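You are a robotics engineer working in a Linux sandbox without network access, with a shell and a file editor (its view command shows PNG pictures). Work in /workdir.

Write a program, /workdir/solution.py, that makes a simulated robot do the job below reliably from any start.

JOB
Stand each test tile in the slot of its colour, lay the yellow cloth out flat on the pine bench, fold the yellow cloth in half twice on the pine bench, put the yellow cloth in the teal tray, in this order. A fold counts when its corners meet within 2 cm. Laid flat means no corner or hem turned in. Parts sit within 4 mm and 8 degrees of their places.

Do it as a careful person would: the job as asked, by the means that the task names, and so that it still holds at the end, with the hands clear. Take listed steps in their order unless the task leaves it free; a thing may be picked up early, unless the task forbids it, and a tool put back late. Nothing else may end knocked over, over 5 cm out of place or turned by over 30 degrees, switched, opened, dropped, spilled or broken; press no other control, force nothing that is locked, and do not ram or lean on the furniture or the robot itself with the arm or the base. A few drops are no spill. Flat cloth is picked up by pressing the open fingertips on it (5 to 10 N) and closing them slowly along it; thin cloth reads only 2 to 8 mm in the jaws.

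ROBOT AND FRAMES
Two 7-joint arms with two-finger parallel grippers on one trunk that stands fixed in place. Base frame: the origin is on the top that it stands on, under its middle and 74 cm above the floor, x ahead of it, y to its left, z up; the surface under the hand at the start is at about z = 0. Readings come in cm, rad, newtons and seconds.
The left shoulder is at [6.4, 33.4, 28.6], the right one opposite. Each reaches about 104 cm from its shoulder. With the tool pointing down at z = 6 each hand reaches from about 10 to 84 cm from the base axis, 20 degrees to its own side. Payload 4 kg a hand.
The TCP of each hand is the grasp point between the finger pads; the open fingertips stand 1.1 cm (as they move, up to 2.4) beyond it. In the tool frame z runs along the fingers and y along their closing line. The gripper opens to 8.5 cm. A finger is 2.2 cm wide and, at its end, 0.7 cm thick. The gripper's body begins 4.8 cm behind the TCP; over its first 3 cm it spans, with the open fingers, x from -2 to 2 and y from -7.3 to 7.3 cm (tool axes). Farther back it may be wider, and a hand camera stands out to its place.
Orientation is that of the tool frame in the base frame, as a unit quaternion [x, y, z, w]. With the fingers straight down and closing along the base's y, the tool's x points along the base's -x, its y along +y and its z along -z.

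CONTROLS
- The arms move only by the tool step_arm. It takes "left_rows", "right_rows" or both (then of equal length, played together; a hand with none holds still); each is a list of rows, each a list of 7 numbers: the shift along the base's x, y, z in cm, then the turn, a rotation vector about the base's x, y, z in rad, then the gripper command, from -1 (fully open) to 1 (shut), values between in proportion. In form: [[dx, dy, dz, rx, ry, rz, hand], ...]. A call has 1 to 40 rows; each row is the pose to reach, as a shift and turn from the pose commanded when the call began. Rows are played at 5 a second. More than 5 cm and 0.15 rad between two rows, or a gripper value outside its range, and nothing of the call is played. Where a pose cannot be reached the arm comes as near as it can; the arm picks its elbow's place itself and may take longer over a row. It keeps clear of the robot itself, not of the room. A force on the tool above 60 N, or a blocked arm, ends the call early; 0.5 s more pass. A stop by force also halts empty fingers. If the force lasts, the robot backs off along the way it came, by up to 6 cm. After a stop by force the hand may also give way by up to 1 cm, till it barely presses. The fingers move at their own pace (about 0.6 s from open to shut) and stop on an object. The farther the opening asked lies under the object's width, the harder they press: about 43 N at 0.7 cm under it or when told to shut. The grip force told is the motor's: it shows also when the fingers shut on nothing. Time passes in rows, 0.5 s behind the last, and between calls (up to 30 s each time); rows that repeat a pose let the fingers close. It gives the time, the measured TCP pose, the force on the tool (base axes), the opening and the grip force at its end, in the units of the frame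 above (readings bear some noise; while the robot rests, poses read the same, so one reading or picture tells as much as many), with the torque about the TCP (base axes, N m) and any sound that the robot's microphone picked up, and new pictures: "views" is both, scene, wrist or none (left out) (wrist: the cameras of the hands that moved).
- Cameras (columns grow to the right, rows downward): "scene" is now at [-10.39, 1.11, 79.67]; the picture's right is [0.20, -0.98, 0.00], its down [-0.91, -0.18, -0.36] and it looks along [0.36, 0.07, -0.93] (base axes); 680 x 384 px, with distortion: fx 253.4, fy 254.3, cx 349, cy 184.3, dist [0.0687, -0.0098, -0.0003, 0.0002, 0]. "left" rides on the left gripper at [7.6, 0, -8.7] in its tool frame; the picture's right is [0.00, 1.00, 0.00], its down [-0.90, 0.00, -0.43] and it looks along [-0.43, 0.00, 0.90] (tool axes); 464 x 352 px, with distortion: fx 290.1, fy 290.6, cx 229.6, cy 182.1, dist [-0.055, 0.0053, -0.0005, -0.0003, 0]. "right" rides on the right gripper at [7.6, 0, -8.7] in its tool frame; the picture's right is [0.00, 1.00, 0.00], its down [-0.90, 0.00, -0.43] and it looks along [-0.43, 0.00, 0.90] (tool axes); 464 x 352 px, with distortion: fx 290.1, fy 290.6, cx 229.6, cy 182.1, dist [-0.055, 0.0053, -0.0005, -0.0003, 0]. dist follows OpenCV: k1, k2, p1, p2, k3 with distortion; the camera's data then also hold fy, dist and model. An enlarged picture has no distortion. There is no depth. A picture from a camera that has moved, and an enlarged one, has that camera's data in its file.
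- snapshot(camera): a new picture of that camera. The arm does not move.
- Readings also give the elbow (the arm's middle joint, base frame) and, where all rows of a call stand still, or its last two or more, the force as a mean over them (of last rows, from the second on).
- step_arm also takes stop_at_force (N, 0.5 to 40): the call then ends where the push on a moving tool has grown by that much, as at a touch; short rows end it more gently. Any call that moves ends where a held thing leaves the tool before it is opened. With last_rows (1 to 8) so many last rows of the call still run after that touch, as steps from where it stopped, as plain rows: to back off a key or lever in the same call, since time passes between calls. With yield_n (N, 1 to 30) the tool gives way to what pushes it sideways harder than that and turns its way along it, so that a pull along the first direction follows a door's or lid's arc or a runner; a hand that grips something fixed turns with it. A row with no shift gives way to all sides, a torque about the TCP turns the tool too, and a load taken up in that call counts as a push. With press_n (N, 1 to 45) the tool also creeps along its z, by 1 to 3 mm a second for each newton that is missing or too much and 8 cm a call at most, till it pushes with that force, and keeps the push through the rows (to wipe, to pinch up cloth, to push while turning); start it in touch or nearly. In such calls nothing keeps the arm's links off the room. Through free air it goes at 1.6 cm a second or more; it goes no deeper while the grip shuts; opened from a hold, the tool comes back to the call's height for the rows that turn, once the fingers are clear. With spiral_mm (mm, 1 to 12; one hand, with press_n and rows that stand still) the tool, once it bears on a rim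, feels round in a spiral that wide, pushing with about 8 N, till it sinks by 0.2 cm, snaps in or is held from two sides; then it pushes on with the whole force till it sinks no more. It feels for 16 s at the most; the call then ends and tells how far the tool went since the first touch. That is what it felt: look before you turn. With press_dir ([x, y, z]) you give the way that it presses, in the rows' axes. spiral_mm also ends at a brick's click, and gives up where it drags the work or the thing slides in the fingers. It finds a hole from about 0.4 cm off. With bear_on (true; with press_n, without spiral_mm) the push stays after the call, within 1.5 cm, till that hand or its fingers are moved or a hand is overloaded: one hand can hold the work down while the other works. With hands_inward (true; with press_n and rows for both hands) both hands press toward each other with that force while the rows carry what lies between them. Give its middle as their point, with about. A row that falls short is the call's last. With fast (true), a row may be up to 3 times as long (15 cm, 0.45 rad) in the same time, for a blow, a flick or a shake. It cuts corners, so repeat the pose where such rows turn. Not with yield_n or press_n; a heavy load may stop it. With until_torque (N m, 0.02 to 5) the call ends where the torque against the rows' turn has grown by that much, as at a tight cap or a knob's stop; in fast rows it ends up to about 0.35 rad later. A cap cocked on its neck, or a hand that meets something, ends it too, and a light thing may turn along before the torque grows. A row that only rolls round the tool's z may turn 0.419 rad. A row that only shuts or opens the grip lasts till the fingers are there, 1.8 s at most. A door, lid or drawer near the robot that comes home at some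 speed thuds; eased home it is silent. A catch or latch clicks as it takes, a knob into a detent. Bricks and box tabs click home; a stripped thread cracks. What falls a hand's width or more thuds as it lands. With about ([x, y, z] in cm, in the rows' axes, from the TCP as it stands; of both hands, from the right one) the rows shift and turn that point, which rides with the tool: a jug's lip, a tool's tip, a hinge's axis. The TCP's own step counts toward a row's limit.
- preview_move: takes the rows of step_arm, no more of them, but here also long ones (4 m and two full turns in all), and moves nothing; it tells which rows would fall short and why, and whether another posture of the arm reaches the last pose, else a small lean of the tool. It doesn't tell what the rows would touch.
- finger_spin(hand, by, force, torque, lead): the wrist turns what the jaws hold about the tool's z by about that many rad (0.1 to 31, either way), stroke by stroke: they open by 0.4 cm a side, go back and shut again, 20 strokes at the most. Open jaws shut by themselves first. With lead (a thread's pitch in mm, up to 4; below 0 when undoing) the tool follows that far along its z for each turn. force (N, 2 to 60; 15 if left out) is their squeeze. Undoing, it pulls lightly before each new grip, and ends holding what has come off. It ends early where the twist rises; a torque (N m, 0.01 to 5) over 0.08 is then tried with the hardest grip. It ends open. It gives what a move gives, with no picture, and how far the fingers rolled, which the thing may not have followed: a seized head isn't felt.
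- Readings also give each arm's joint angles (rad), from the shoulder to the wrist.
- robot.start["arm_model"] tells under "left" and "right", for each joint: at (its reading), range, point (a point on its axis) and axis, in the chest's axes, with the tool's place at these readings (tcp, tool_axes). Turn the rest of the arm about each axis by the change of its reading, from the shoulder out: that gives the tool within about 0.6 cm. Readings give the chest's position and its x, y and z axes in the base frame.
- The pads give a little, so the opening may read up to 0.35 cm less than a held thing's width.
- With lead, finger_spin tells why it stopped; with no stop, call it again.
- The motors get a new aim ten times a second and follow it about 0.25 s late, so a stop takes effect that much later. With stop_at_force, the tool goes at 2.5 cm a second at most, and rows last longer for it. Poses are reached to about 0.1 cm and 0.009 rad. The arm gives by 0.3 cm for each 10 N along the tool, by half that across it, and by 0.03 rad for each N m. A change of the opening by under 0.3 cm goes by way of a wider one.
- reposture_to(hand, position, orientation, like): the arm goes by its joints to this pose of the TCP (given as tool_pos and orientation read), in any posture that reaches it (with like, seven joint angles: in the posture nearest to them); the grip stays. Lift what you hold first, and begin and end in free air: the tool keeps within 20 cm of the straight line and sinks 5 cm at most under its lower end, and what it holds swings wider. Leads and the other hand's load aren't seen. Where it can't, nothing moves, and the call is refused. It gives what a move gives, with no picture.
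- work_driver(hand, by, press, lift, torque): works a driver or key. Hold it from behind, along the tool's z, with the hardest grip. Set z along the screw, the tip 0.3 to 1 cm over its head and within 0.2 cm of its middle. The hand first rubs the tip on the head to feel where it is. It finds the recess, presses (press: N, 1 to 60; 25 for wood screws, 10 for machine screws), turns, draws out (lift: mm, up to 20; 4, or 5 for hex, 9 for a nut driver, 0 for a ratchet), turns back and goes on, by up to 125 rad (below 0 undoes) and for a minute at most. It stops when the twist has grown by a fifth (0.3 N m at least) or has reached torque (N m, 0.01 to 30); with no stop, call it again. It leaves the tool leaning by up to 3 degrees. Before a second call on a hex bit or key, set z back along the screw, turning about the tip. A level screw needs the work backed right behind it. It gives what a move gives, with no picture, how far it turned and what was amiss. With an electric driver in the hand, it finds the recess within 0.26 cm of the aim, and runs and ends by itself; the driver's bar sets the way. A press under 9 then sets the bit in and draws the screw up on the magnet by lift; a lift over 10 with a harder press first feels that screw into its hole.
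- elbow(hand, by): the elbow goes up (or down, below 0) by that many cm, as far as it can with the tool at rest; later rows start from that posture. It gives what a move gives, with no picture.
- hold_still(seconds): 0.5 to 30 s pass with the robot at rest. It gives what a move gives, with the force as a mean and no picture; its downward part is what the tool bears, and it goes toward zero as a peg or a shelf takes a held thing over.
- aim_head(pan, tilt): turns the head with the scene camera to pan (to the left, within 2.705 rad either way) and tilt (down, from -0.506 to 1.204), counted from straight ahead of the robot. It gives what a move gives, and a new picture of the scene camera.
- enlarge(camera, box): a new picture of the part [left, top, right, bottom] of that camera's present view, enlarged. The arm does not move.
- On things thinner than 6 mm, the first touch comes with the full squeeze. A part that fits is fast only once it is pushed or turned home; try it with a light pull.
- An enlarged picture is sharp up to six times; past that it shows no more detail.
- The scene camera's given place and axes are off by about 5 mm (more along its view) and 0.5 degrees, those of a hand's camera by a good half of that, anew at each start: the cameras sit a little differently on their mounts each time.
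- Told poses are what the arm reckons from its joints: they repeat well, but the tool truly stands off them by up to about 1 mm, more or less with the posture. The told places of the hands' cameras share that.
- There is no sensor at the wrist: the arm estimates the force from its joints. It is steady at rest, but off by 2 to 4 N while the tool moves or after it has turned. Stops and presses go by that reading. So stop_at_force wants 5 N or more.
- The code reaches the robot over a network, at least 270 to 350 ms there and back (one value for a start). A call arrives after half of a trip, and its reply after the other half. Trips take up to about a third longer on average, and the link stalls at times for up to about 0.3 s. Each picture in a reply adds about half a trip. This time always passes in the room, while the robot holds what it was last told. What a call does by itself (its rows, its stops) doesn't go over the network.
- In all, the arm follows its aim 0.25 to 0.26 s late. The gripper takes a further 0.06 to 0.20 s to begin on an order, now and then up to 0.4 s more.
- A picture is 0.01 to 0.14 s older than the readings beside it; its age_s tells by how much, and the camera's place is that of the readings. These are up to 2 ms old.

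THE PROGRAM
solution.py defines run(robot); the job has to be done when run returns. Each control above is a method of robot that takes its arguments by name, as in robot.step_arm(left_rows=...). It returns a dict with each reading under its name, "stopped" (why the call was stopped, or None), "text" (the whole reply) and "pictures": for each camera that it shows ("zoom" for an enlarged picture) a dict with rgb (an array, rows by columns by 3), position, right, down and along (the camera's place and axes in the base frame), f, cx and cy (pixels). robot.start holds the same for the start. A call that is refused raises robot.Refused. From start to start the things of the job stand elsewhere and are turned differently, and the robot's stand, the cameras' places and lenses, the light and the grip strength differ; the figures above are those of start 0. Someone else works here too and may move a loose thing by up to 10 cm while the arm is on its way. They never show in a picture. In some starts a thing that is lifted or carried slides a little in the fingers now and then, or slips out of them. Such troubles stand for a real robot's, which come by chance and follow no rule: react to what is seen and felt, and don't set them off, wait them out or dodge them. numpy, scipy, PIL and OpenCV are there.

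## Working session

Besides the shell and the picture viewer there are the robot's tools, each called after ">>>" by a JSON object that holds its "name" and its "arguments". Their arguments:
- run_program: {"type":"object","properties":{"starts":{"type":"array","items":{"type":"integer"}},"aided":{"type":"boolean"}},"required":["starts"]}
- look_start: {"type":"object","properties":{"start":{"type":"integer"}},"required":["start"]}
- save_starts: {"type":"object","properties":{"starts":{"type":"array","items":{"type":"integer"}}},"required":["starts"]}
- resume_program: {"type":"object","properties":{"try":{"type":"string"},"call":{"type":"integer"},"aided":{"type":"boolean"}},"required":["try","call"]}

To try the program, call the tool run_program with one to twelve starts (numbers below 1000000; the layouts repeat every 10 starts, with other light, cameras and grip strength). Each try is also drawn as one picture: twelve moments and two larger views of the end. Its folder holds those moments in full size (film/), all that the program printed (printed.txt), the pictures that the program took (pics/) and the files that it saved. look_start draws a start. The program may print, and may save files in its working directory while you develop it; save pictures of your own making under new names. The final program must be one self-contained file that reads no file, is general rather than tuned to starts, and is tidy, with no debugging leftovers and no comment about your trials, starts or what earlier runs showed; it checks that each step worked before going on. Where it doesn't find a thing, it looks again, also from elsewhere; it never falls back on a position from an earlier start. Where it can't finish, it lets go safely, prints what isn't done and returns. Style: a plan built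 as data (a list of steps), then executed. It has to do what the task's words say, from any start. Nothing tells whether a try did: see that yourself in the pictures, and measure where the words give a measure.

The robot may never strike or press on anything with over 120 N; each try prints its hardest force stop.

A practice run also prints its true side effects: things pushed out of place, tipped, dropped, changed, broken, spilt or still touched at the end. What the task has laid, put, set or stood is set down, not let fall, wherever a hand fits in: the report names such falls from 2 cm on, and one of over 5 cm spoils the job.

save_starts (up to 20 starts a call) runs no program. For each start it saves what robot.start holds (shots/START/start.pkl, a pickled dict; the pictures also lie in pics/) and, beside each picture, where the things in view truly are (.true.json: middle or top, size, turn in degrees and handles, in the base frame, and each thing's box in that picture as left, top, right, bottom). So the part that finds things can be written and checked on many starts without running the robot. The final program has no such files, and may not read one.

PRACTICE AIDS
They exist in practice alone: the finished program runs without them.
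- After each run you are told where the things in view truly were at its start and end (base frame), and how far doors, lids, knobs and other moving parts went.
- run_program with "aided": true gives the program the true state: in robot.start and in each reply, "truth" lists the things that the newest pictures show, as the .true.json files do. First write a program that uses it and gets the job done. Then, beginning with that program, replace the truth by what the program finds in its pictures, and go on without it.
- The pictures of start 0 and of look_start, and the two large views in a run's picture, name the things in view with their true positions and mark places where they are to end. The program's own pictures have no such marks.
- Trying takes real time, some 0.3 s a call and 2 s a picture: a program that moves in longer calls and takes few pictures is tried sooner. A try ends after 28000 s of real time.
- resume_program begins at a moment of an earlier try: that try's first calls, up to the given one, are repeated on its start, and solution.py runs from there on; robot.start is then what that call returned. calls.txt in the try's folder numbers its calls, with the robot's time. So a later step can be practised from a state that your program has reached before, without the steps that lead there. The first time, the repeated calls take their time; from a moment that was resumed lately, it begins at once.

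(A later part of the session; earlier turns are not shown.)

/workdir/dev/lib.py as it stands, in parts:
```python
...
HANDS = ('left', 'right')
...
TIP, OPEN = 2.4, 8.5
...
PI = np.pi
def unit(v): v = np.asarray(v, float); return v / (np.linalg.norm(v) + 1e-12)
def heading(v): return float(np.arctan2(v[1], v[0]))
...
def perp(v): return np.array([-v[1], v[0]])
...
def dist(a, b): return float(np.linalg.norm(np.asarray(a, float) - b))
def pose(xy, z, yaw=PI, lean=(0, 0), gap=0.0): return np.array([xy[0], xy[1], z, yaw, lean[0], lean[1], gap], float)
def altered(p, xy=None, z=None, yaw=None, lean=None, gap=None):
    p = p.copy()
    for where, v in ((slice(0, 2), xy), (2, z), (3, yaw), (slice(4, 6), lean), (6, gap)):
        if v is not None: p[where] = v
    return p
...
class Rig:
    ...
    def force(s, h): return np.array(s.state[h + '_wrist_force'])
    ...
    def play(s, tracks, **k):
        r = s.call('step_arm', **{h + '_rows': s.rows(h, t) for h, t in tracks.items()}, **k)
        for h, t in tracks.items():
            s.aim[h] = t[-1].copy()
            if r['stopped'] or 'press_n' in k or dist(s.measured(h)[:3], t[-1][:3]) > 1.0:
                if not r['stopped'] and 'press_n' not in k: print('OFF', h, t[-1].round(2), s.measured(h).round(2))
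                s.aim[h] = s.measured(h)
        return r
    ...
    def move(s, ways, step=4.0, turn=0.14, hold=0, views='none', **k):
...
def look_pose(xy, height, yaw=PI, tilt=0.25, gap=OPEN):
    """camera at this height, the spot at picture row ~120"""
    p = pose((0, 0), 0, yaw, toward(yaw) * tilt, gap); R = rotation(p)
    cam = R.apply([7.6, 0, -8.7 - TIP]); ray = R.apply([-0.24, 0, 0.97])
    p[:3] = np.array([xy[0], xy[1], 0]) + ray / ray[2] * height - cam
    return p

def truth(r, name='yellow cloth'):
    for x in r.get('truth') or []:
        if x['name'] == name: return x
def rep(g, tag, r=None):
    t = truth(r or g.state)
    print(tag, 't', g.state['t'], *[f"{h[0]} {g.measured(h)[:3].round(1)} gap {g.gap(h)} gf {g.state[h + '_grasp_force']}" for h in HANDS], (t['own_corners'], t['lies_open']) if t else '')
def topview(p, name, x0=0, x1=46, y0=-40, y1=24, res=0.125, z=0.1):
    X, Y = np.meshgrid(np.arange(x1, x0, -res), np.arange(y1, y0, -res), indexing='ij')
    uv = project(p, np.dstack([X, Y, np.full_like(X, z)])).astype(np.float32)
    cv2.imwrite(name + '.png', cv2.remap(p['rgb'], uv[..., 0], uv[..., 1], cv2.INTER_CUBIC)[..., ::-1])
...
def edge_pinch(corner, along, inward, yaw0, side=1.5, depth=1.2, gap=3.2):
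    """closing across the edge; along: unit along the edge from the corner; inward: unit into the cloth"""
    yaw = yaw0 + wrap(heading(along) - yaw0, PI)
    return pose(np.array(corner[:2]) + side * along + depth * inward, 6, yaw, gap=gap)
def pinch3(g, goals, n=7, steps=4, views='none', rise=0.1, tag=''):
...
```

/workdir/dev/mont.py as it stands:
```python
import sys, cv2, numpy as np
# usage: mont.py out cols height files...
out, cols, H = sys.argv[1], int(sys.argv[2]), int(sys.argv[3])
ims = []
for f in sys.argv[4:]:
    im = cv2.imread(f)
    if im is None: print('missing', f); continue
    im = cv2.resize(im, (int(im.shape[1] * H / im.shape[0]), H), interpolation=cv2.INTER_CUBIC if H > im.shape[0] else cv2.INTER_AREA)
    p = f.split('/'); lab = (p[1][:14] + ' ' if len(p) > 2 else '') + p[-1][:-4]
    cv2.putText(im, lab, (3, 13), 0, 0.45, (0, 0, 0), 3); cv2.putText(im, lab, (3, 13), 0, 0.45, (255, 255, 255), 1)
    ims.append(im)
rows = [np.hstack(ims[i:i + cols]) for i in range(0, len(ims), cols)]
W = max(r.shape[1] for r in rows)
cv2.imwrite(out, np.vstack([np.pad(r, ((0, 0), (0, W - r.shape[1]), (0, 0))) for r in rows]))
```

View /workdir/tmp/a.png

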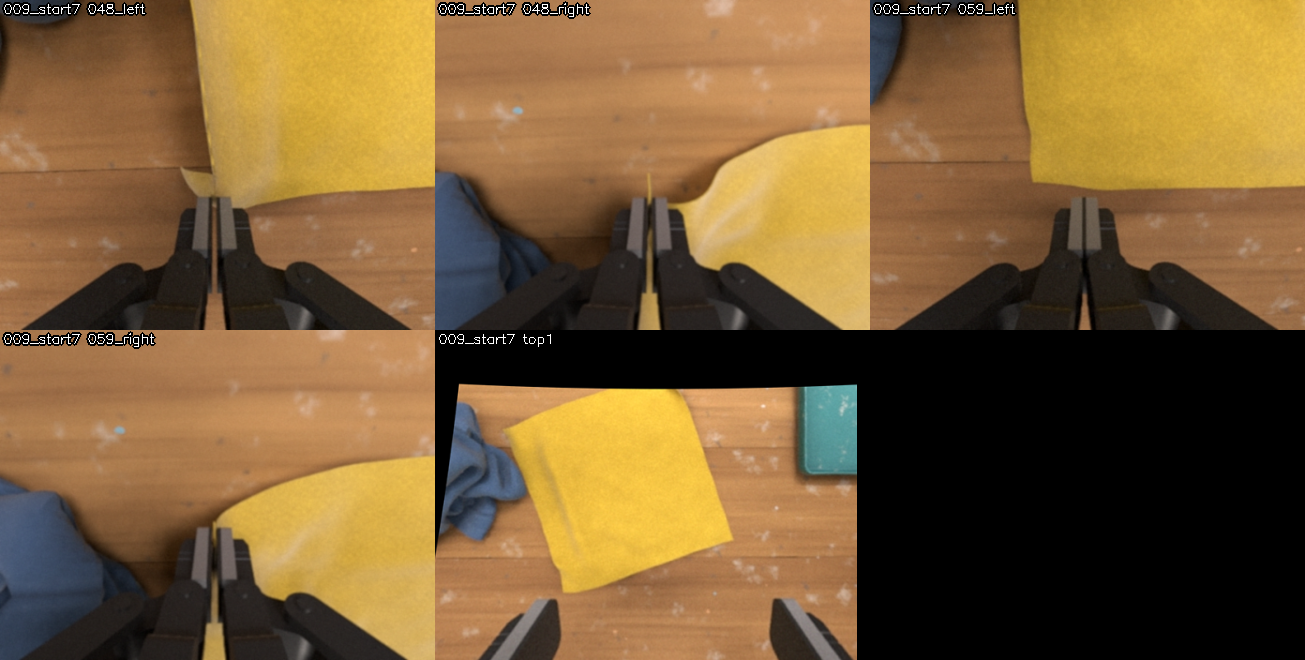

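```bash
cd /workdir
cat > dev/e8.py <<'EOF'
def corners(g): return np.array(truth(g.state)['own_corners'])
def shot(g, h, xy, name):
    g.move({h: look_pose(xy, 30)}, views='wrist'); rep(g, name); topview(g.state['pictures'][h], name, 15, 57, -35, 10, 0.1)
def carry(g, P, T, m, lean, rel, top):
    """P: pinch poses; T: hem targets"""
    way = {}; end = {}
    for h in P:
        u = unit(T[h] - P[h][:2]); a = P[h][:2]; b = T[h] - u * m; w = []
        for t in np.linspace(0, 1, 9)[1:]:
            w.append(altered(P[h], xy=a + (b - a) * (1 - np.cos(PI * t)) / 2, z=0.6 + top * np.sin(PI * t), gap=0, lean=u * lean * t))
        way[h] = [altered(g.aim[h], z=0.6)] + w; end[h] = w[-1], u
    g.move({h: w[:4] for h, w in way.items()}, step=2.5, views='scene'); rep(g, 'up')
    g.move({h: w[4:] for h, w in way.items()}, step=2.5, views='wrist'); rep(g, 'landed')
    way = {}
    for h, (p, u) in end.items():
        if rel == 'sweep': way[h] = [altered(p, gap=5, xy=p[:2] + u * 2.2), altered(p, gap=5, xy=p[:2] + u * 8, z=0.7), altered(p, gap=5, xy=p[:2] + u * 8, z=6)]
        else: way[h] = [altered(p, gap=5, xy=p[:2] + u * 1.5, z=1.6), altered(p, gap=5, xy=p[:2] + u * 4, z=7)]
    g.move(way, step=1.0); rep(g, 'let go')
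def run(robot):
    g = Rig(robot); V = g.state['t'] > 80
    lean, rel = (0, 'sweep') if V else (0.5, 'lift')
    gap, depth = 3.8, 2.5
    g.move({'left': pose((26, 0), 12, PI, gap=gap), 'right': pose((48, -8), 12, PI, gap=gap)})
    c = corners(g)[:, :2]; e = unit(c[2] - c[3]); inw = -perp(e)
    P = {'left': edge_pinch(c[3], e, inw, PI, 1.8, depth, gap), 'right': edge_pinch(c[2], -e, inw, PI, 1.8, depth, gap)}
    g.move({h: altered(P[h], z=3) for h in HANDS})
    pinch3(g, P, 6.5, 3)
    T = {'left': c[0] + e * 1.8, 'right': c[0] + e * (1.8 + dist(P['left'][:2], P['right'][:2]))}
    carry(g, P, T, depth + gap / 2, lean, rel, 8.5)
    g.move({'right': pose((40, -45), 20, PI, gap=gap)}); shot(g, 'left', (36, -16), 'top1')
    c = corners(g)[:, :2]; e = unit(c[0] - c[1]); v = -perp(e) if -perp(e)[1] > 0 else perp(e)
    a = c[0] + v * 6.5; t = (c[1] + c[2]) / 2 + v * 6.5
    P = {'left': edge_pinch(a, v, -e, PI * 0.5, 0, depth, gap)}
    g.move({'left': altered(P['left'], z=5)})
    pinch3(g, P, 7, 3)
    carry(g, P, {'left': t}, depth + gap / 2, lean, rel, 8.5)
    shot(g, 'left', (40, -16), 'top2')
EOF
cat dev/lib.py dev/e8.py > solution.py
```

```text
(no output)
```

>>> {"name": "resume_program", "arguments": {"try": "008_start7", "call": 22, "aided": true}}

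```text
start 7: the program ran to its end; ended at 146 s after 23 calls; force stops 0; side effects: none; picture: runs/010_start7/film.png
truly, at the start (base frame, cm): curing rest middle [39.8, -63.8, 2.3], turned 96.0 degrees; green test tile middle [38.4, -77.0, 3.9], turned 96.0 degrees; red test tile middle [49.5, -75.8, 3.9], turned 96.0 degrees; cream test tile middle [32.8, -77.6, 3.9], turned 96.0 degrees; blue test tile middle [43.9, -76.4, 3.9], turned 96.0 degrees; yellow cloth middle [23.9, -14.1, 1.7], its own corners [[25.1, -12.3, 1.4], [36.3, -14.5, 0.9], [19.9, -20.1, 0.1], [12.4, -9.5, 0.1]], 28% lying open; pine bench top [17.0, -24.2, 0.0], turned -90.0 degrees; linen tray top [46.8, -17.4, 0.4], turned 92.0 degrees; curing leaflet middle [7.5, -63.2, 13.3], turned 80.0 degrees; teal tray middle [46.8, -17.4, 1.3], turned 92.0 degrees; blue work shorts middle [40.1, 16.9, 3.4], its own corners (two of the hem, then the upper outer ends) [[44.7, 15.9, 0.1], [43.8, 28.8, 0.1], [33.4, 28.7, 0.6], [30.8, 13.9, 0.2]], the middle of its top edge [38.1, 24.5, 0.1], 18% lying open; curing board middle [40.4, -69.7, 0.5], turned 96.0 degrees
truly, at the end (base frame, cm): curing rest middle [39.8, -63.8, 2.3], turned 96.0 degrees; green test tile middle [38.4, -77.0, 3.9], turned 96.0 degrees; red test tile middle [49.5, -75.8, 3.9], turned 96.0 degrees; blue test tile middle [43.9, -76.4, 3.9], turned 96.0 degrees; yellow cloth middle [48.0, -18.7, 1.1], its own corners [[48.0, -22.6, 1.2], [56.1, -22.2, 0.1], [54.2, -22.5, 2.2], [53.5, -17.8, 4.2]], 24% lying open; pine bench top [17.0, -24.2, 0.0], turned -90.0 degrees; linen tray top [47.1, -42.5, 0.4], turned 90.0 degrees; teal tray middle [47.1, -42.5, 1.3], turned 90.0 degrees; curing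 board middle [40.4, -69.7, 0.5], turned 96.0 degrees; blue work shorts middle [40.1, 16.9, 3.4], its own corners (two of the hem, then the upper outer ends) [[44.7, 15.9, 0.1], [43.8, 28.8, 0.1], [33.4, 28.7, 0.6], [30.8, 13.9, 0.2]], the middle of its top edge [38.1, 24.5, 0.1], 18% lying open; curing leaflet middle [7.5, -63.2, 13.3], turned 80.0 degrees
 touch 3 -0.23 -0.01 2.5 6.0 | 3 -0.32 -0.01 -1.3 6.6 | closed 0.4 gf 3.9 F 7.3 | 0.28 gf 3.7 F 8.1 | dt 5.7 7.4
up t 104.5 l [25.6 -6.4  8.5] gap 0.16 gf 25.6 r [47.9 -7.   8.5] gap 0.28 gf 3.3 ([[22.4, -23.0, 0.1], [49.0, -23.0, 0.7], [50.2, -6.9, 9.7], [24.0, -5.1, 7.2]], 0.63)
landed t 107.5 l [ 25.  -20.9   0.9] gap 0.16 gf 25.3 r [ 47.2 -21.3   0.6] gap 0.28 gf 4.0 ([[22.7, -23.6, 0.1], [49.7, -23.3, 0.1], [49.6, -21.2, 1.9], [23.5, -19.8, 0.3]], 0.41)
let go t 111.5 l [ 24.6 -28.8   6.1] gap 5.04 gf 0.1 r [ 46.9 -29.3   6.1] gap 4.96 gf 0.1 ([[23.0, -28.8, 0.1], [49.8, -23.3, 0.1], [48.4, -24.0, 1.3], [23.1, -27.8, 3.1]], 0.44)
top1 t 115.9 l [ 31.2 -16.   17.5] gap 8.48 gf 0.0 r [ 40.  -44.9  20. ] gap 3.76 gf 0.0 ([[23.0, -28.8, 0.1], [49.8, -23.3, 0.1], [48.4, -24.0, 1.3], [23.1, -27.8, 3.1]], 0.44)
 touch 2 -0.27 0.02 3.0 5.9 | closed 0.44 gf 7.7 F 5.1 | dt 4.3 7.4
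up t 134.9 l [ 30.2 -20.8   8.5] gap 0.2 gf 25.4 r [ 40.  -44.9  20. ] gap 3.76 gf 0.1 ([[22.7, -28.3, 2.3], [49.0, -22.9, 0.1], [47.1, -24.1, 1.9], [29.1, -25.4, 10.8]], 0.36)
landed t 138.1 l [ 43.5 -18.1   0.7] gap 0.2 gf 24.9 r [ 40.  -44.9  20. ] gap 3.76 gf 0.1 ([[41.8, -25.7, 1.6], [49.0, -22.8, 0.1], [47.4, -24.5, 1.7], [45.6, -20.9, 4.8]], 0.23)
let go t 142.0 l [ 51.4 -16.5   6.1] gap 5.04 gf 0.0 r [ 40.  -44.9  20. ] gap 3.76 gf 0.2 ([[48.0, -22.6, 1.2], [56.1, -22.2, 0.1], [54.2, -22.5, 2.2], [53.5, -17.8, 4.2]], 0.24)
top2 t 145.2 l [ 35.2 -16.   17.4] gap 8.53 gf 0.1 r [ 40.  -44.9  20. ] gap 3.76 gf 0.1 ([[48.0, -22.6, 1.2], [56.1, -22.2, 0.1], [54.2, -22.5, 2.2], [53.5, -17.8, 4.2]], 0.24)
```

>>> {"name": "resume_program", "arguments": {"try": "008_start7", "call": 21, "aided": true}}

```text
start 7: the program ran to its end; ended at 136 s after 20 calls; force stops 0; side effects: none; picture: runs/011_start7/film.png
truly, at the start (base frame, cm): curing rest middle [39.8, -63.8, 2.3], turned 96.0 degrees; green test tile middle [38.4, -77.0, 3.9], turned 96.0 degrees; red test tile middle [49.5, -75.8, 3.9], turned 96.0 degrees; cream test tile middle [32.8, -77.6, 3.9], turned 96.0 degrees; blue test tile middle [43.9, -76.4, 3.9], turned 96.0 degrees; yellow cloth middle [23.9, -14.1, 1.7], its own corners [[25.1, -12.3, 1.4], [36.3, -14.5, 0.9], [19.9, -20.1, 0.1], [12.4, -9.5, 0.1]], 28% lying open; pine bench top [17.0, -24.2, 0.0], turned -90.0 degrees; linen tray top [46.8, -17.4, 0.4], turned 92.0 degrees; curing leaflet middle [7.5, -63.2, 13.3], turned 80.0 degrees; teal tray middle [46.8, -17.4, 1.3], turned 92.0 degrees; blue work shorts middle [40.1, 16.9, 3.4], its own corners (two of the hem, then the upper outer ends)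 [[44.7, 15.9, 0.1], [43.8, 28.8, 0.1], [33.4, 28.7, 0.6], [30.8, 13.9, 0.2]], the middle of its top edge [38.1, 24.5, 0.1], 18% lying open; curing board middle [40.4, -69.7, 0.5], turned 96.0 degrees
truly, at the end (base frame, cm): curing rest middle [39.8, -63.8, 2.3], turned 96.0 degrees; green test tile middle [38.4, -77.0, 3.9], turned 96.0 degrees; red test tile middle [49.5, -75.8, 3.9], turned 96.0 degrees; cream test tile middle [32.8, -77.6, 3.9], turned 96.0 degrees; blue test tile middle [43.9, -76.4, 3.9], turned 96.0 degrees; yellow cloth middle [41.6, -19.1, 0.8], its own corners [[35.8, -26.9, 0.1], [49.3, -25.7, 0.2], [49.5, -19.8, 1.2], [48.3, -17.7, 0.9]], 31% lying open; pine bench top [17.0, -24.2, 0.0], turned -90.0 degrees; linen tray top [47.2, -40.6, 0.4], turned 90.0 degrees; teal tray middle [47.2, -40.6, 1.3], turned 90.0 degrees; curing board middle [40.4, -69.7, 0.5], turned 96.0 degrees; blue work shorts middle [40.1, 16.9, 3.4], its own corners (two of the hem, then the upper outer ends) [[44.7, 15.9, 0.1], [43.8, 28.8, 0.1], [33.4, 28.7, 0.6], [30.8, 13.9, 0.2]], the middle of its top edge [38.1, 24.5, 0.1], 18% lying open; curing leaflet middle [7.5, -63.2, 13.3], turned 80.0 degrees
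 touch 1 -0.15 0.01 2.8 5.6 | 1 -0.15 0.01 -2.5 5.1 | closed 0.28 gf 4.3 F 4.9 | 0.24 gf 5.8 F 6.6 | dt 3.6 7.9
up t 98.5 l [25.5 -6.4  8.4] gap 0.16 gf 24.7 r [47.8 -7.1  8.4] gap 0.24 gf 5.8 ([[21.6, -22.0, 0.1], [48.0, -23.1, 0.7], [50.2, -7.0, 7.9], [23.6, -4.5, 7.3]], 0.64)
landed t 101.4 l [ 25.  -20.8   0.6] gap 0.16 gf 24.6 r [ 47.1 -21.3   0.6] gap 0.24 gf 6.1 ([[21.6, -22.0, 0.1], [49.2, -23.7, 0.1], [49.6, -21.1, 0.2], [22.8, -18.7, 0.3]], 0.45)
OFF left [ 2.472e+01 -2.475e+01  7.000e+00  3.110e+00 -2.000e-02 -5.000e-01
  5.000e+00] [ 24.83 -22.27   1.65   3.11  -0.03  -0.5    5.  ]
OFF right [ 4.702e+01 -2.535e+01  7.000e+00  3.110e+00 -2.000e-02 -5.000e-01
  5.000e+00] [ 4.702e+01 -2.331e+01  2.430e+00  3.110e+00 -2.000e-02 -5.000e-01
  5.000e+00]
let go t 103.1 l [ 24.8 -22.3   1.7] gap 4.96 gf 0.1 r [ 47.  -23.3   2.4] gap 5.04 gf 0.0 ([[21.7, -23.3, 0.1], [48.7, -25.3, 0.2], [48.9, -20.1, 1.5], [23.4, -19.4, 0.3]], 0.46)
top1 t 108.1 l [ 31.1 -16.1  17.5] gap 8.53 gf 0.1 r [ 40.1 -45.   20. ] gap 3.8 gf 0.0 ([[21.7, -23.3, 0.1], [48.7, -25.3, 0.1], [48.9, -20.1, 1.5], [23.4, -19.4, 0.3]], 0.46)
 touch 1 -0.37 0.03 2.2 7.4 | closed 0.44 gf 3.8 F 6.7 | dt 2.8 7.3
up t 125.9 l [ 30.9 -16.8   8.4] gap 0.16 gf 24.6 r [ 40.1 -45.   20. ] gap 3.8 gf 0.1 ([[21.3, -23.1, 0.1], [48.4, -25.3, 0.2], [48.0, -19.5, 1.2], [30.2, -17.9, 10.0]], 0.41)
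landed t 129.0 l [ 44.9 -16.3   0.7] gap 0.16 gf 24.4 r [ 40.1 -45.   20. ] gap 3.8 gf 0.1 ([[35.1, -27.7, 0.1], [48.4, -25.4, 0.2], [48.0, -19.5, 1.3], [45.3, -17.5, 2.4]], 0.29)
OFF left [ 4.888e+01 -1.623e+01  7.000e+00  1.500e+00  5.000e-01  2.000e-02
  5.000e+00] [ 4.508e+01 -1.632e+01  9.700e-01  1.500e+00  5.000e-01  2.000e-02
  5.000e+00]
let go t 130.7 l [ 45.1 -16.3   1. ] gap 2.44 gf 0.0 r [ 40.1 -45.   20. ] gap 3.8 gf 0.0 ([[35.2, -27.2, 0.1], [48.6, -25.8, 0.2], [48.7, -19.9, 1.3], [44.6, -17.4, 3.0]], 0.31)
top2 t 135.5 l [ 35.2 -16.   17.2] gap 8.53 gf 0.1 r [ 40.1 -45.   20. ] gap 3.8 gf 0.0 ([[35.8, -26.9, 0.1], [49.3, -25.7, 0.2], [49.5, -19.8, 1.2], [48.3, -17.7, 0.9]], 0.31)
```

```bash
cd /workdir; ls -ld --time-style=full-iso runs/01*; L=""; for D in $(ls -d runs/* | tail -2); do L="$L $(ls $D/pics/*.png | grep -v /000_ | tail -n 7 | sed -n '1,3p;5,6p') $D/top1.png $D/top2.png"; done; python3 dev/mont.py tmp/a.png 4 290 $L
```

```text
drwxr-xr-x 4 agent agent 4096 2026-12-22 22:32:10.379116039 +0000 runs/010_start7
drwxr-xr-x 4 agent agent 4096 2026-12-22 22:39:16.743096891 +0000 runs/011_start7
```

View /workdir/tmp/a.png

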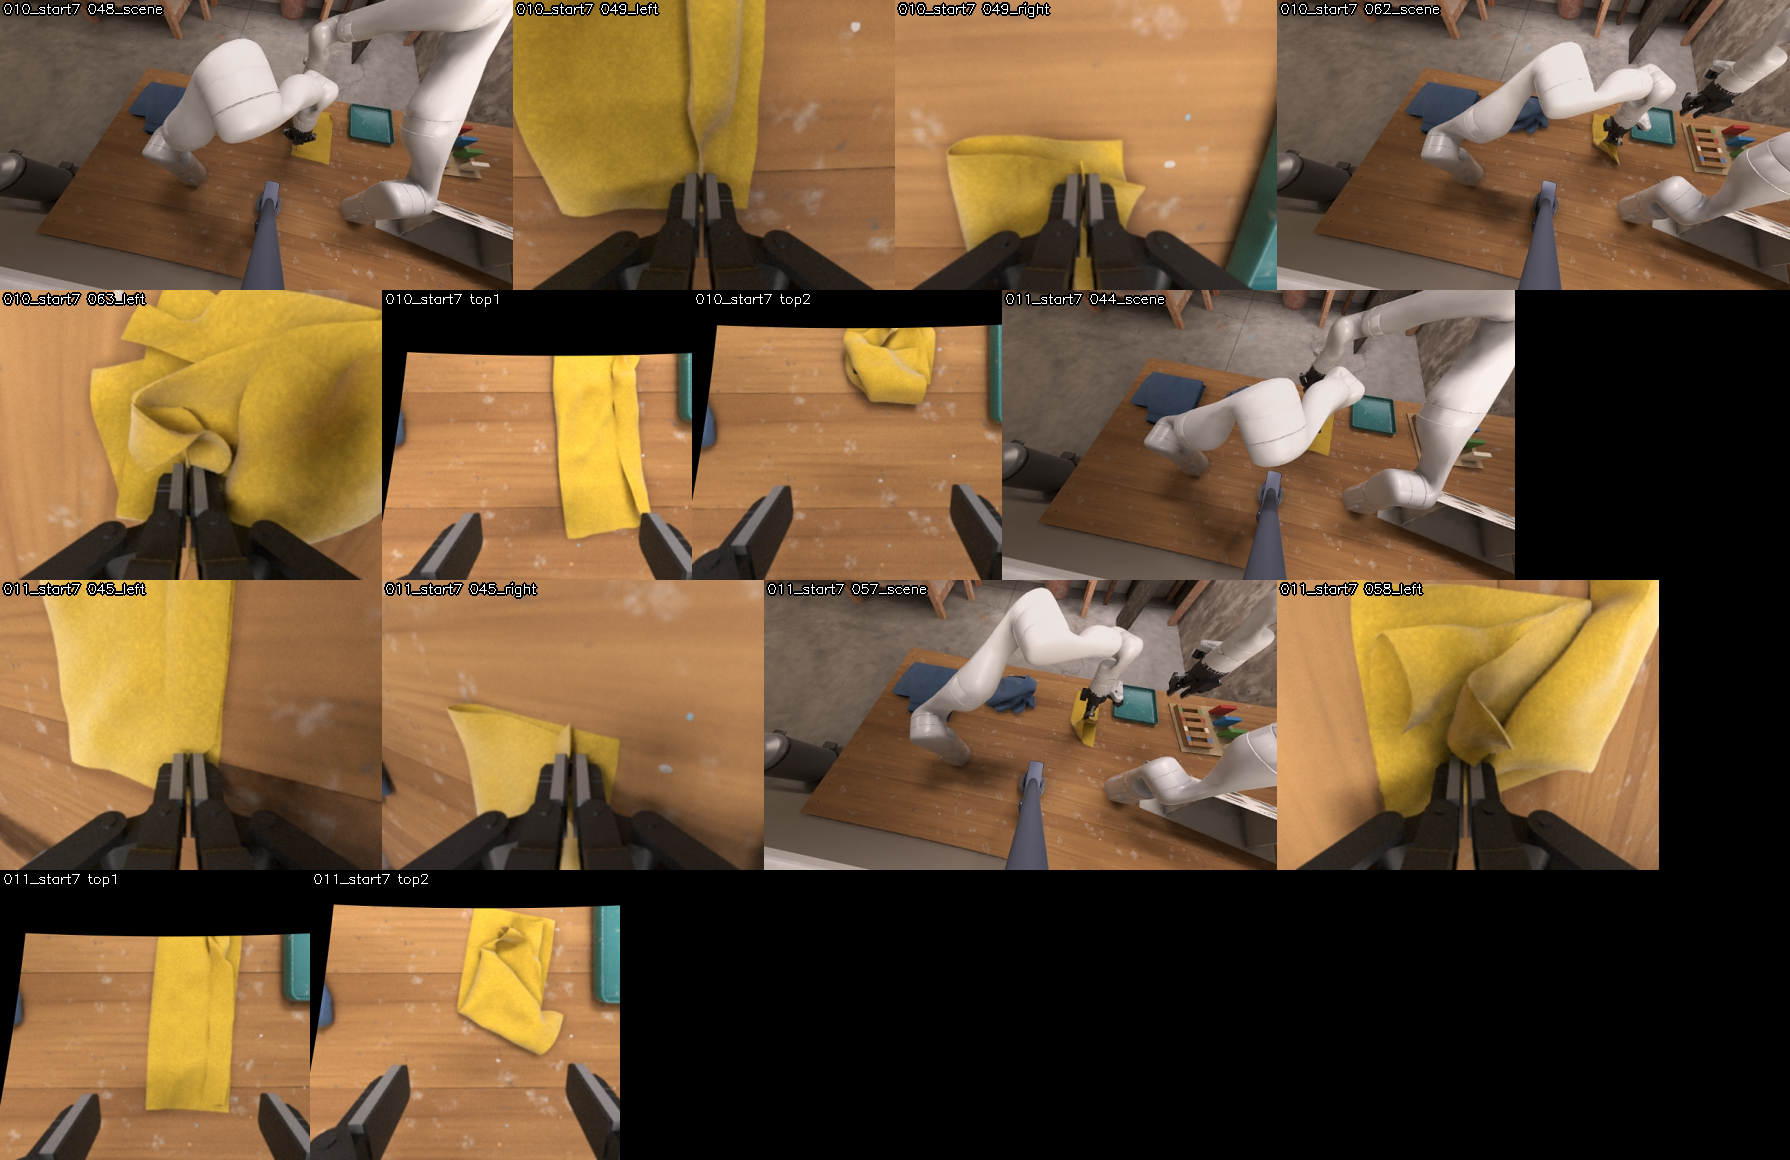

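```bash
cd /workdir
cat >> dev/lib.py <<'EOF'
def corners(g): return np.array(truth(g.state)['own_corners'])
def shot(g, h, xy, name, height=38):
    g.move({h: look_pose(xy, height)}, views='wrist'); rep(g, name); topview(g.state['pictures'][h], name, 15, 57, -35, 10, 0.1)
def reach(gap): return float(np.interp(gap, [0, 2, 3.5, 5, 6.5, 8.5], [2.42, 2.40, 2.3, 2.1, 1.8, 1.1]))
def pinch4(g, goals, n=7, steps=4, views='none', tag=''):
    g.move({h: altered(p, z=0.6 + reach(p[6]) - TIP) for h, p in goals.items()}, step=2.5)
    t0 = g.state['t']
    tr = {h: [altered(g.aim[h])] * 7 for h in goals}
    for h, p in goals.items():
        tr[h] += [altered(g.aim[h], gap=p[6] * (1 - (i + 1) / steps)) for i in range(steps)]
    g.play(tr, press_n=n, views=views)
    print(tag, 'closed', *[f"{g.gap(h)} gf {g.state[h + '_grasp_force']} z {g.aim[h][2]:.2f} F {g.force(h)[2]:.1f} |" for h in goals], 'dt %.1f' % (g.state['t'] - t0))
def crease_lay(g, u, drop, shift, lean=0.0, views='none', name=''):
    """lift the held crease, then lay it down toward u; ends at the pinch place + shift * u"""
    P = {h: g.aim[h].copy() for h in HANDS}
    def at(s, z, l=0): return {h: altered(P[h], xy=P[h][:2] + u * s, z=z, lean=u * l) for h in P}
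    def run(way, **k): return g.move({h: [p[h] for p in way] for h in P}, **k)
    s0 = shift - drop - 2
    run([at(0, 0.6), at(0, drop * 0.6), at(s0 * 0.5, drop + 3), at(s0, drop + 2)], step=2.5, hold=2, views=views); rep(g, 'hang')
    run([at(s0 + 1.5, drop), at(s0 + drop * 0.45, drop * 0.62), at(s0 + drop * 0.85, drop * 0.25, lean * 0.6), at(shift, 0.8, lean)], step=1.5); rep(g, 'laid')
    run([{h: altered(p, gap=4.5) for h, p in at(shift + 1.0, 1.2, lean).items()}, {h: altered(p, gap=4.5) for h, p in at(shift + 3, 6, lean).items()}], step=1.0); rep(g, 'let go')
EOF
cat > dev/e9.py <<'EOF'
def run(robot):
    g = Rig(robot); gap = 4.5
    c = corners(g)[:, :2]; a, b = (c[0] + c[3]) / 2, (c[1] + c[2]) / 2; e = unit(b - a)
    P = {'left': edge_pinch(a, e, e * 0, PI, 1.8, 0, gap), 'right': edge_pinch(b, -e, e * 0, PI, 1.8, 0, gap)}
    g.move({h: altered(P[h], z=8) for h in HANDS})
    pinch4(g, P, 7, 4)
    crease_lay(g, perp(e), 13.8 - gap / 2, 3, views='scene')
    g.move({'right': pose((45, -40), 20, PI / 2, gap=gap)}); shot(g, 'left', (36, -14), 'top1')
    c = corners(g)[:, :2]; m = c.mean(0); v = perp(e); gap = 7
    P = {'left': pose(m + v * 10.8, 8, 1.5 * PI + heading(e), gap=gap), 'right': pose(m + v * 2.0, 8, 0.5 * PI + heading(e), gap=gap)}
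    g.move(P); pinch4(g, P, 9, 6, views='wrist')
    crease_lay(g, e, 13.8 - gap / 2, 3, views='both')
    g.move({'right': pose((45, -40), 20, PI / 2, gap=gap)}); shot(g, 'left', (36, -14), 'top2')
EOF
cat dev/lib.py dev/e9.py > solution.py
```

```text
(no output)
```

>>> {"name": "resume_program", "arguments": {"try": "008_start7", "call": 22, "aided": true}}

```text
start 7: the program ran to its end; ended at 147 s after 16 calls; force stops 0; side effects: none; picture: runs/012_start7/film.png
truly, at the start (base frame, cm): curing rest middle [39.8, -63.8, 2.3], turned 96.0 degrees; green test tile middle [38.4, -77.0, 3.9], turned 96.0 degrees; red test tile middle [49.5, -75.8, 3.9], turned 96.0 degrees; cream test tile middle [32.8, -77.6, 3.9], turned 96.0 degrees; blue test tile middle [43.9, -76.4, 3.9], turned 96.0 degrees; yellow cloth middle [23.9, -14.1, 1.7], its own corners [[25.1, -12.3, 1.4], [36.3, -14.5, 0.9], [19.9, -20.1, 0.1], [12.4, -9.5, 0.1]], 28% lying open; pine bench top [17.0, -24.2, 0.0], turned -90.0 degrees; linen tray top [46.8, -17.4, 0.4], turned 92.0 degrees; curing leaflet middle [7.5, -63.2, 13.3], turned 80.0 degrees; teal tray middle [46.8, -17.4, 1.3], turned 92.0 degrees; blue work shorts middle [40.1, 16.9, 3.4], its own corners (two of the hem, then the upper outer ends) [[44.7, 15.9, 0.1], [43.8, 28.8, 0.1], [33.4, 28.7, 0.6], [30.8, 13.9, 0.2]], the middle of its top edge [38.1, 24.5, 0.1], 18% lying open; curing board middle [40.4, -69.7, 0.5], turned 96.0 degrees
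truly, at the end (base frame, cm): curing rest middle [39.8, -63.8, 2.3], turned 96.0 degrees; green test tile middle [38.4, -77.0, 3.9], turned 96.0 degrees; red test tile middle [49.5, -75.8, 3.9], turned 96.0 degrees; blue test tile middle [43.9, -76.4, 3.9], turned 96.0 degrees; yellow cloth middle [35.7, -13.7, 0.9], its own corners [[29.7, -20.7, 0.2], [33.9, -18.5, 1.3], [34.6, -20.6, 0.1], [29.9, -20.4, 0.2]], 23% lying open; pine bench top [17.0, -24.2, 0.0], turned -90.0 degrees; linen tray top [47.2, -40.6, 0.4], turned 90.0 degrees; teal tray middle [47.2, -40.6, 1.3], turned 90.0 degrees; curing board middle [40.4, -69.7, 0.5], turned 96.0 degrees; blue work shorts middle [40.1, 16.9, 3.4], its own corners (two of the hem, then the upper outer ends) [[44.7, 15.9, 0.1], [43.8, 28.8, 0.1], [33.4, 28.7, 0.6], [30.8, 13.9, 0.2]], the middle of its top edge [38.1, 24.5, 0.1], 18% lying open
 closed 0.24 gf 6.5 z 0.14 F 7.0 | 0.28 gf 3.7 z 0.14 F 6.0 | dt 8.6
hang t 98.5 l [ 25.3 -21.8  13.3] gap 0.24 gf 6.3 r [ 47.9 -21.8  13.1] gap 0.24 gf 2.9 ([[22.6, -22.9, 1.3], [49.1, -23.1, 1.6], [50.4, -21.3, 1.0], [23.4, -20.6, 1.2]], 0.11)
laid t 102.2 l [25.3 -8.3  0.7] gap 0.24 gf 6.2 r [47.9 -8.2  0.3] gap 0.24 gf 2.6 ([[22.7, -20.3, 0.2], [49.3, -19.6, 1.1], [50.5, -19.9, 0.4], [23.1, -19.8, 0.1]], 0.47)
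let go t 104.8 l [25.3 -5.3  5.8] gap 4.52 gf 0.0 r [47.9 -5.2  5.6] gap 4.48 gf 0.1 ([[22.8, -20.3, 0.2], [49.3, -19.6, 1.0], [50.5, -19.9, 0.3], [23.2, -19.8, 0.1]], 0.51)
top1 t 110.1 l [ 31.  -13.9  25.2] gap 8.53 gf 0.0 r [ 44.8 -40.   19.6] gap 4.48 gf 0.0 ([[22.8, -20.3, 0.2], [49.3, -19.6, 1.0], [50.5, -19.9, 0.3], [23.2, -19.8, 0.1]], 0.51)
OFF right [ 36.45 -17.9    8.     1.57   0.     0.     7.  ] [ 3.687e+01 -1.945e+01  8.320e+00  1.570e+00 -0.000e+00 -1.000e-02
  7.000e+00]
 closed 0.48 gf 4.5 z 0.15 F 7.5 | 0.36 gf 8.4 z 0.23 F 9.6 | dt 9.9
STOP 133.6 stopped in row 1 (left hand): the arm was blocked (hand on the other arm); the commanded pose is now the measured one
hang t 133.6 l [36.5 -8.4  0.2] gap 0.24 gf 25.0 r [ 36.7 -18.2   0.2] gap 0.36 gf 7.9 ([[26.1, -20.4, 0.2], [46.6, -19.8, 0.8], [47.9, -20.2, 0.4], [26.4, -20.2, 0.1]], 0.41)
laid t 138.9 l [39.3 -8.2  0.8] gap 0.24 gf 24.1 r [ 39.5 -18.5   0.9] gap 0.36 gf 9.4 ([[30.4, -20.7, 0.4], [34.1, -18.6, 1.4], [34.5, -20.7, 0.1], [30.6, -20.4, 0.4]], 0.2)
let go t 141.3 l [42.4 -8.   5.9] gap 4.48 gf 0.0 r [ 42.6 -18.6   6. ] gap 4.56 gf 0.1 ([[29.7, -20.7, 0.2], [33.9, -18.5, 1.3], [34.6, -20.6, 0.1], [29.9, -20.4, 0.2]], 0.23)
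top2 t 147.2 l [ 31.  -14.   25.3] gap 8.48 gf 0.0 r [ 44.9 -40.1  20. ] gap 7.08 gf 0.1 ([[29.7, -20.7, 0.2], [33.9, -18.5, 1.3], [34.6, -20.6, 0.1], [29.9, -20.4, 0.2]], 0.23)
```

```bash
cd /workdir; D=$(ls -d runs/* | tail -1); tail -n +22 $D/calls.txt | tr '\n' ';'; python3 dev/mont.py tmp/a.png 4 290 $(ls $D/pics/*.png | grep -v /000_ | tail -n 8 | sed -n '1p;3,7p') $D/top1.png $D/top2.png
```

```text
22 81.0 s step_arm;23 84.6 s step_arm;24 86.4 s step_arm;25 95.0 s step_arm;26 98.5 s step_arm;27 102.2 s step_arm;28 104.8 s step_arm;29 108.1 s step_arm;30 110.1 s step_arm;31 116.7 s step_arm;32 122.5 s step_arm;33 132.4 s step_arm;34 133.6 s step_arm;35 138.9 s step_arm;36 141.3 s step_arm;37 143.5 s step_arm;38 147.2 s step_arm;
```

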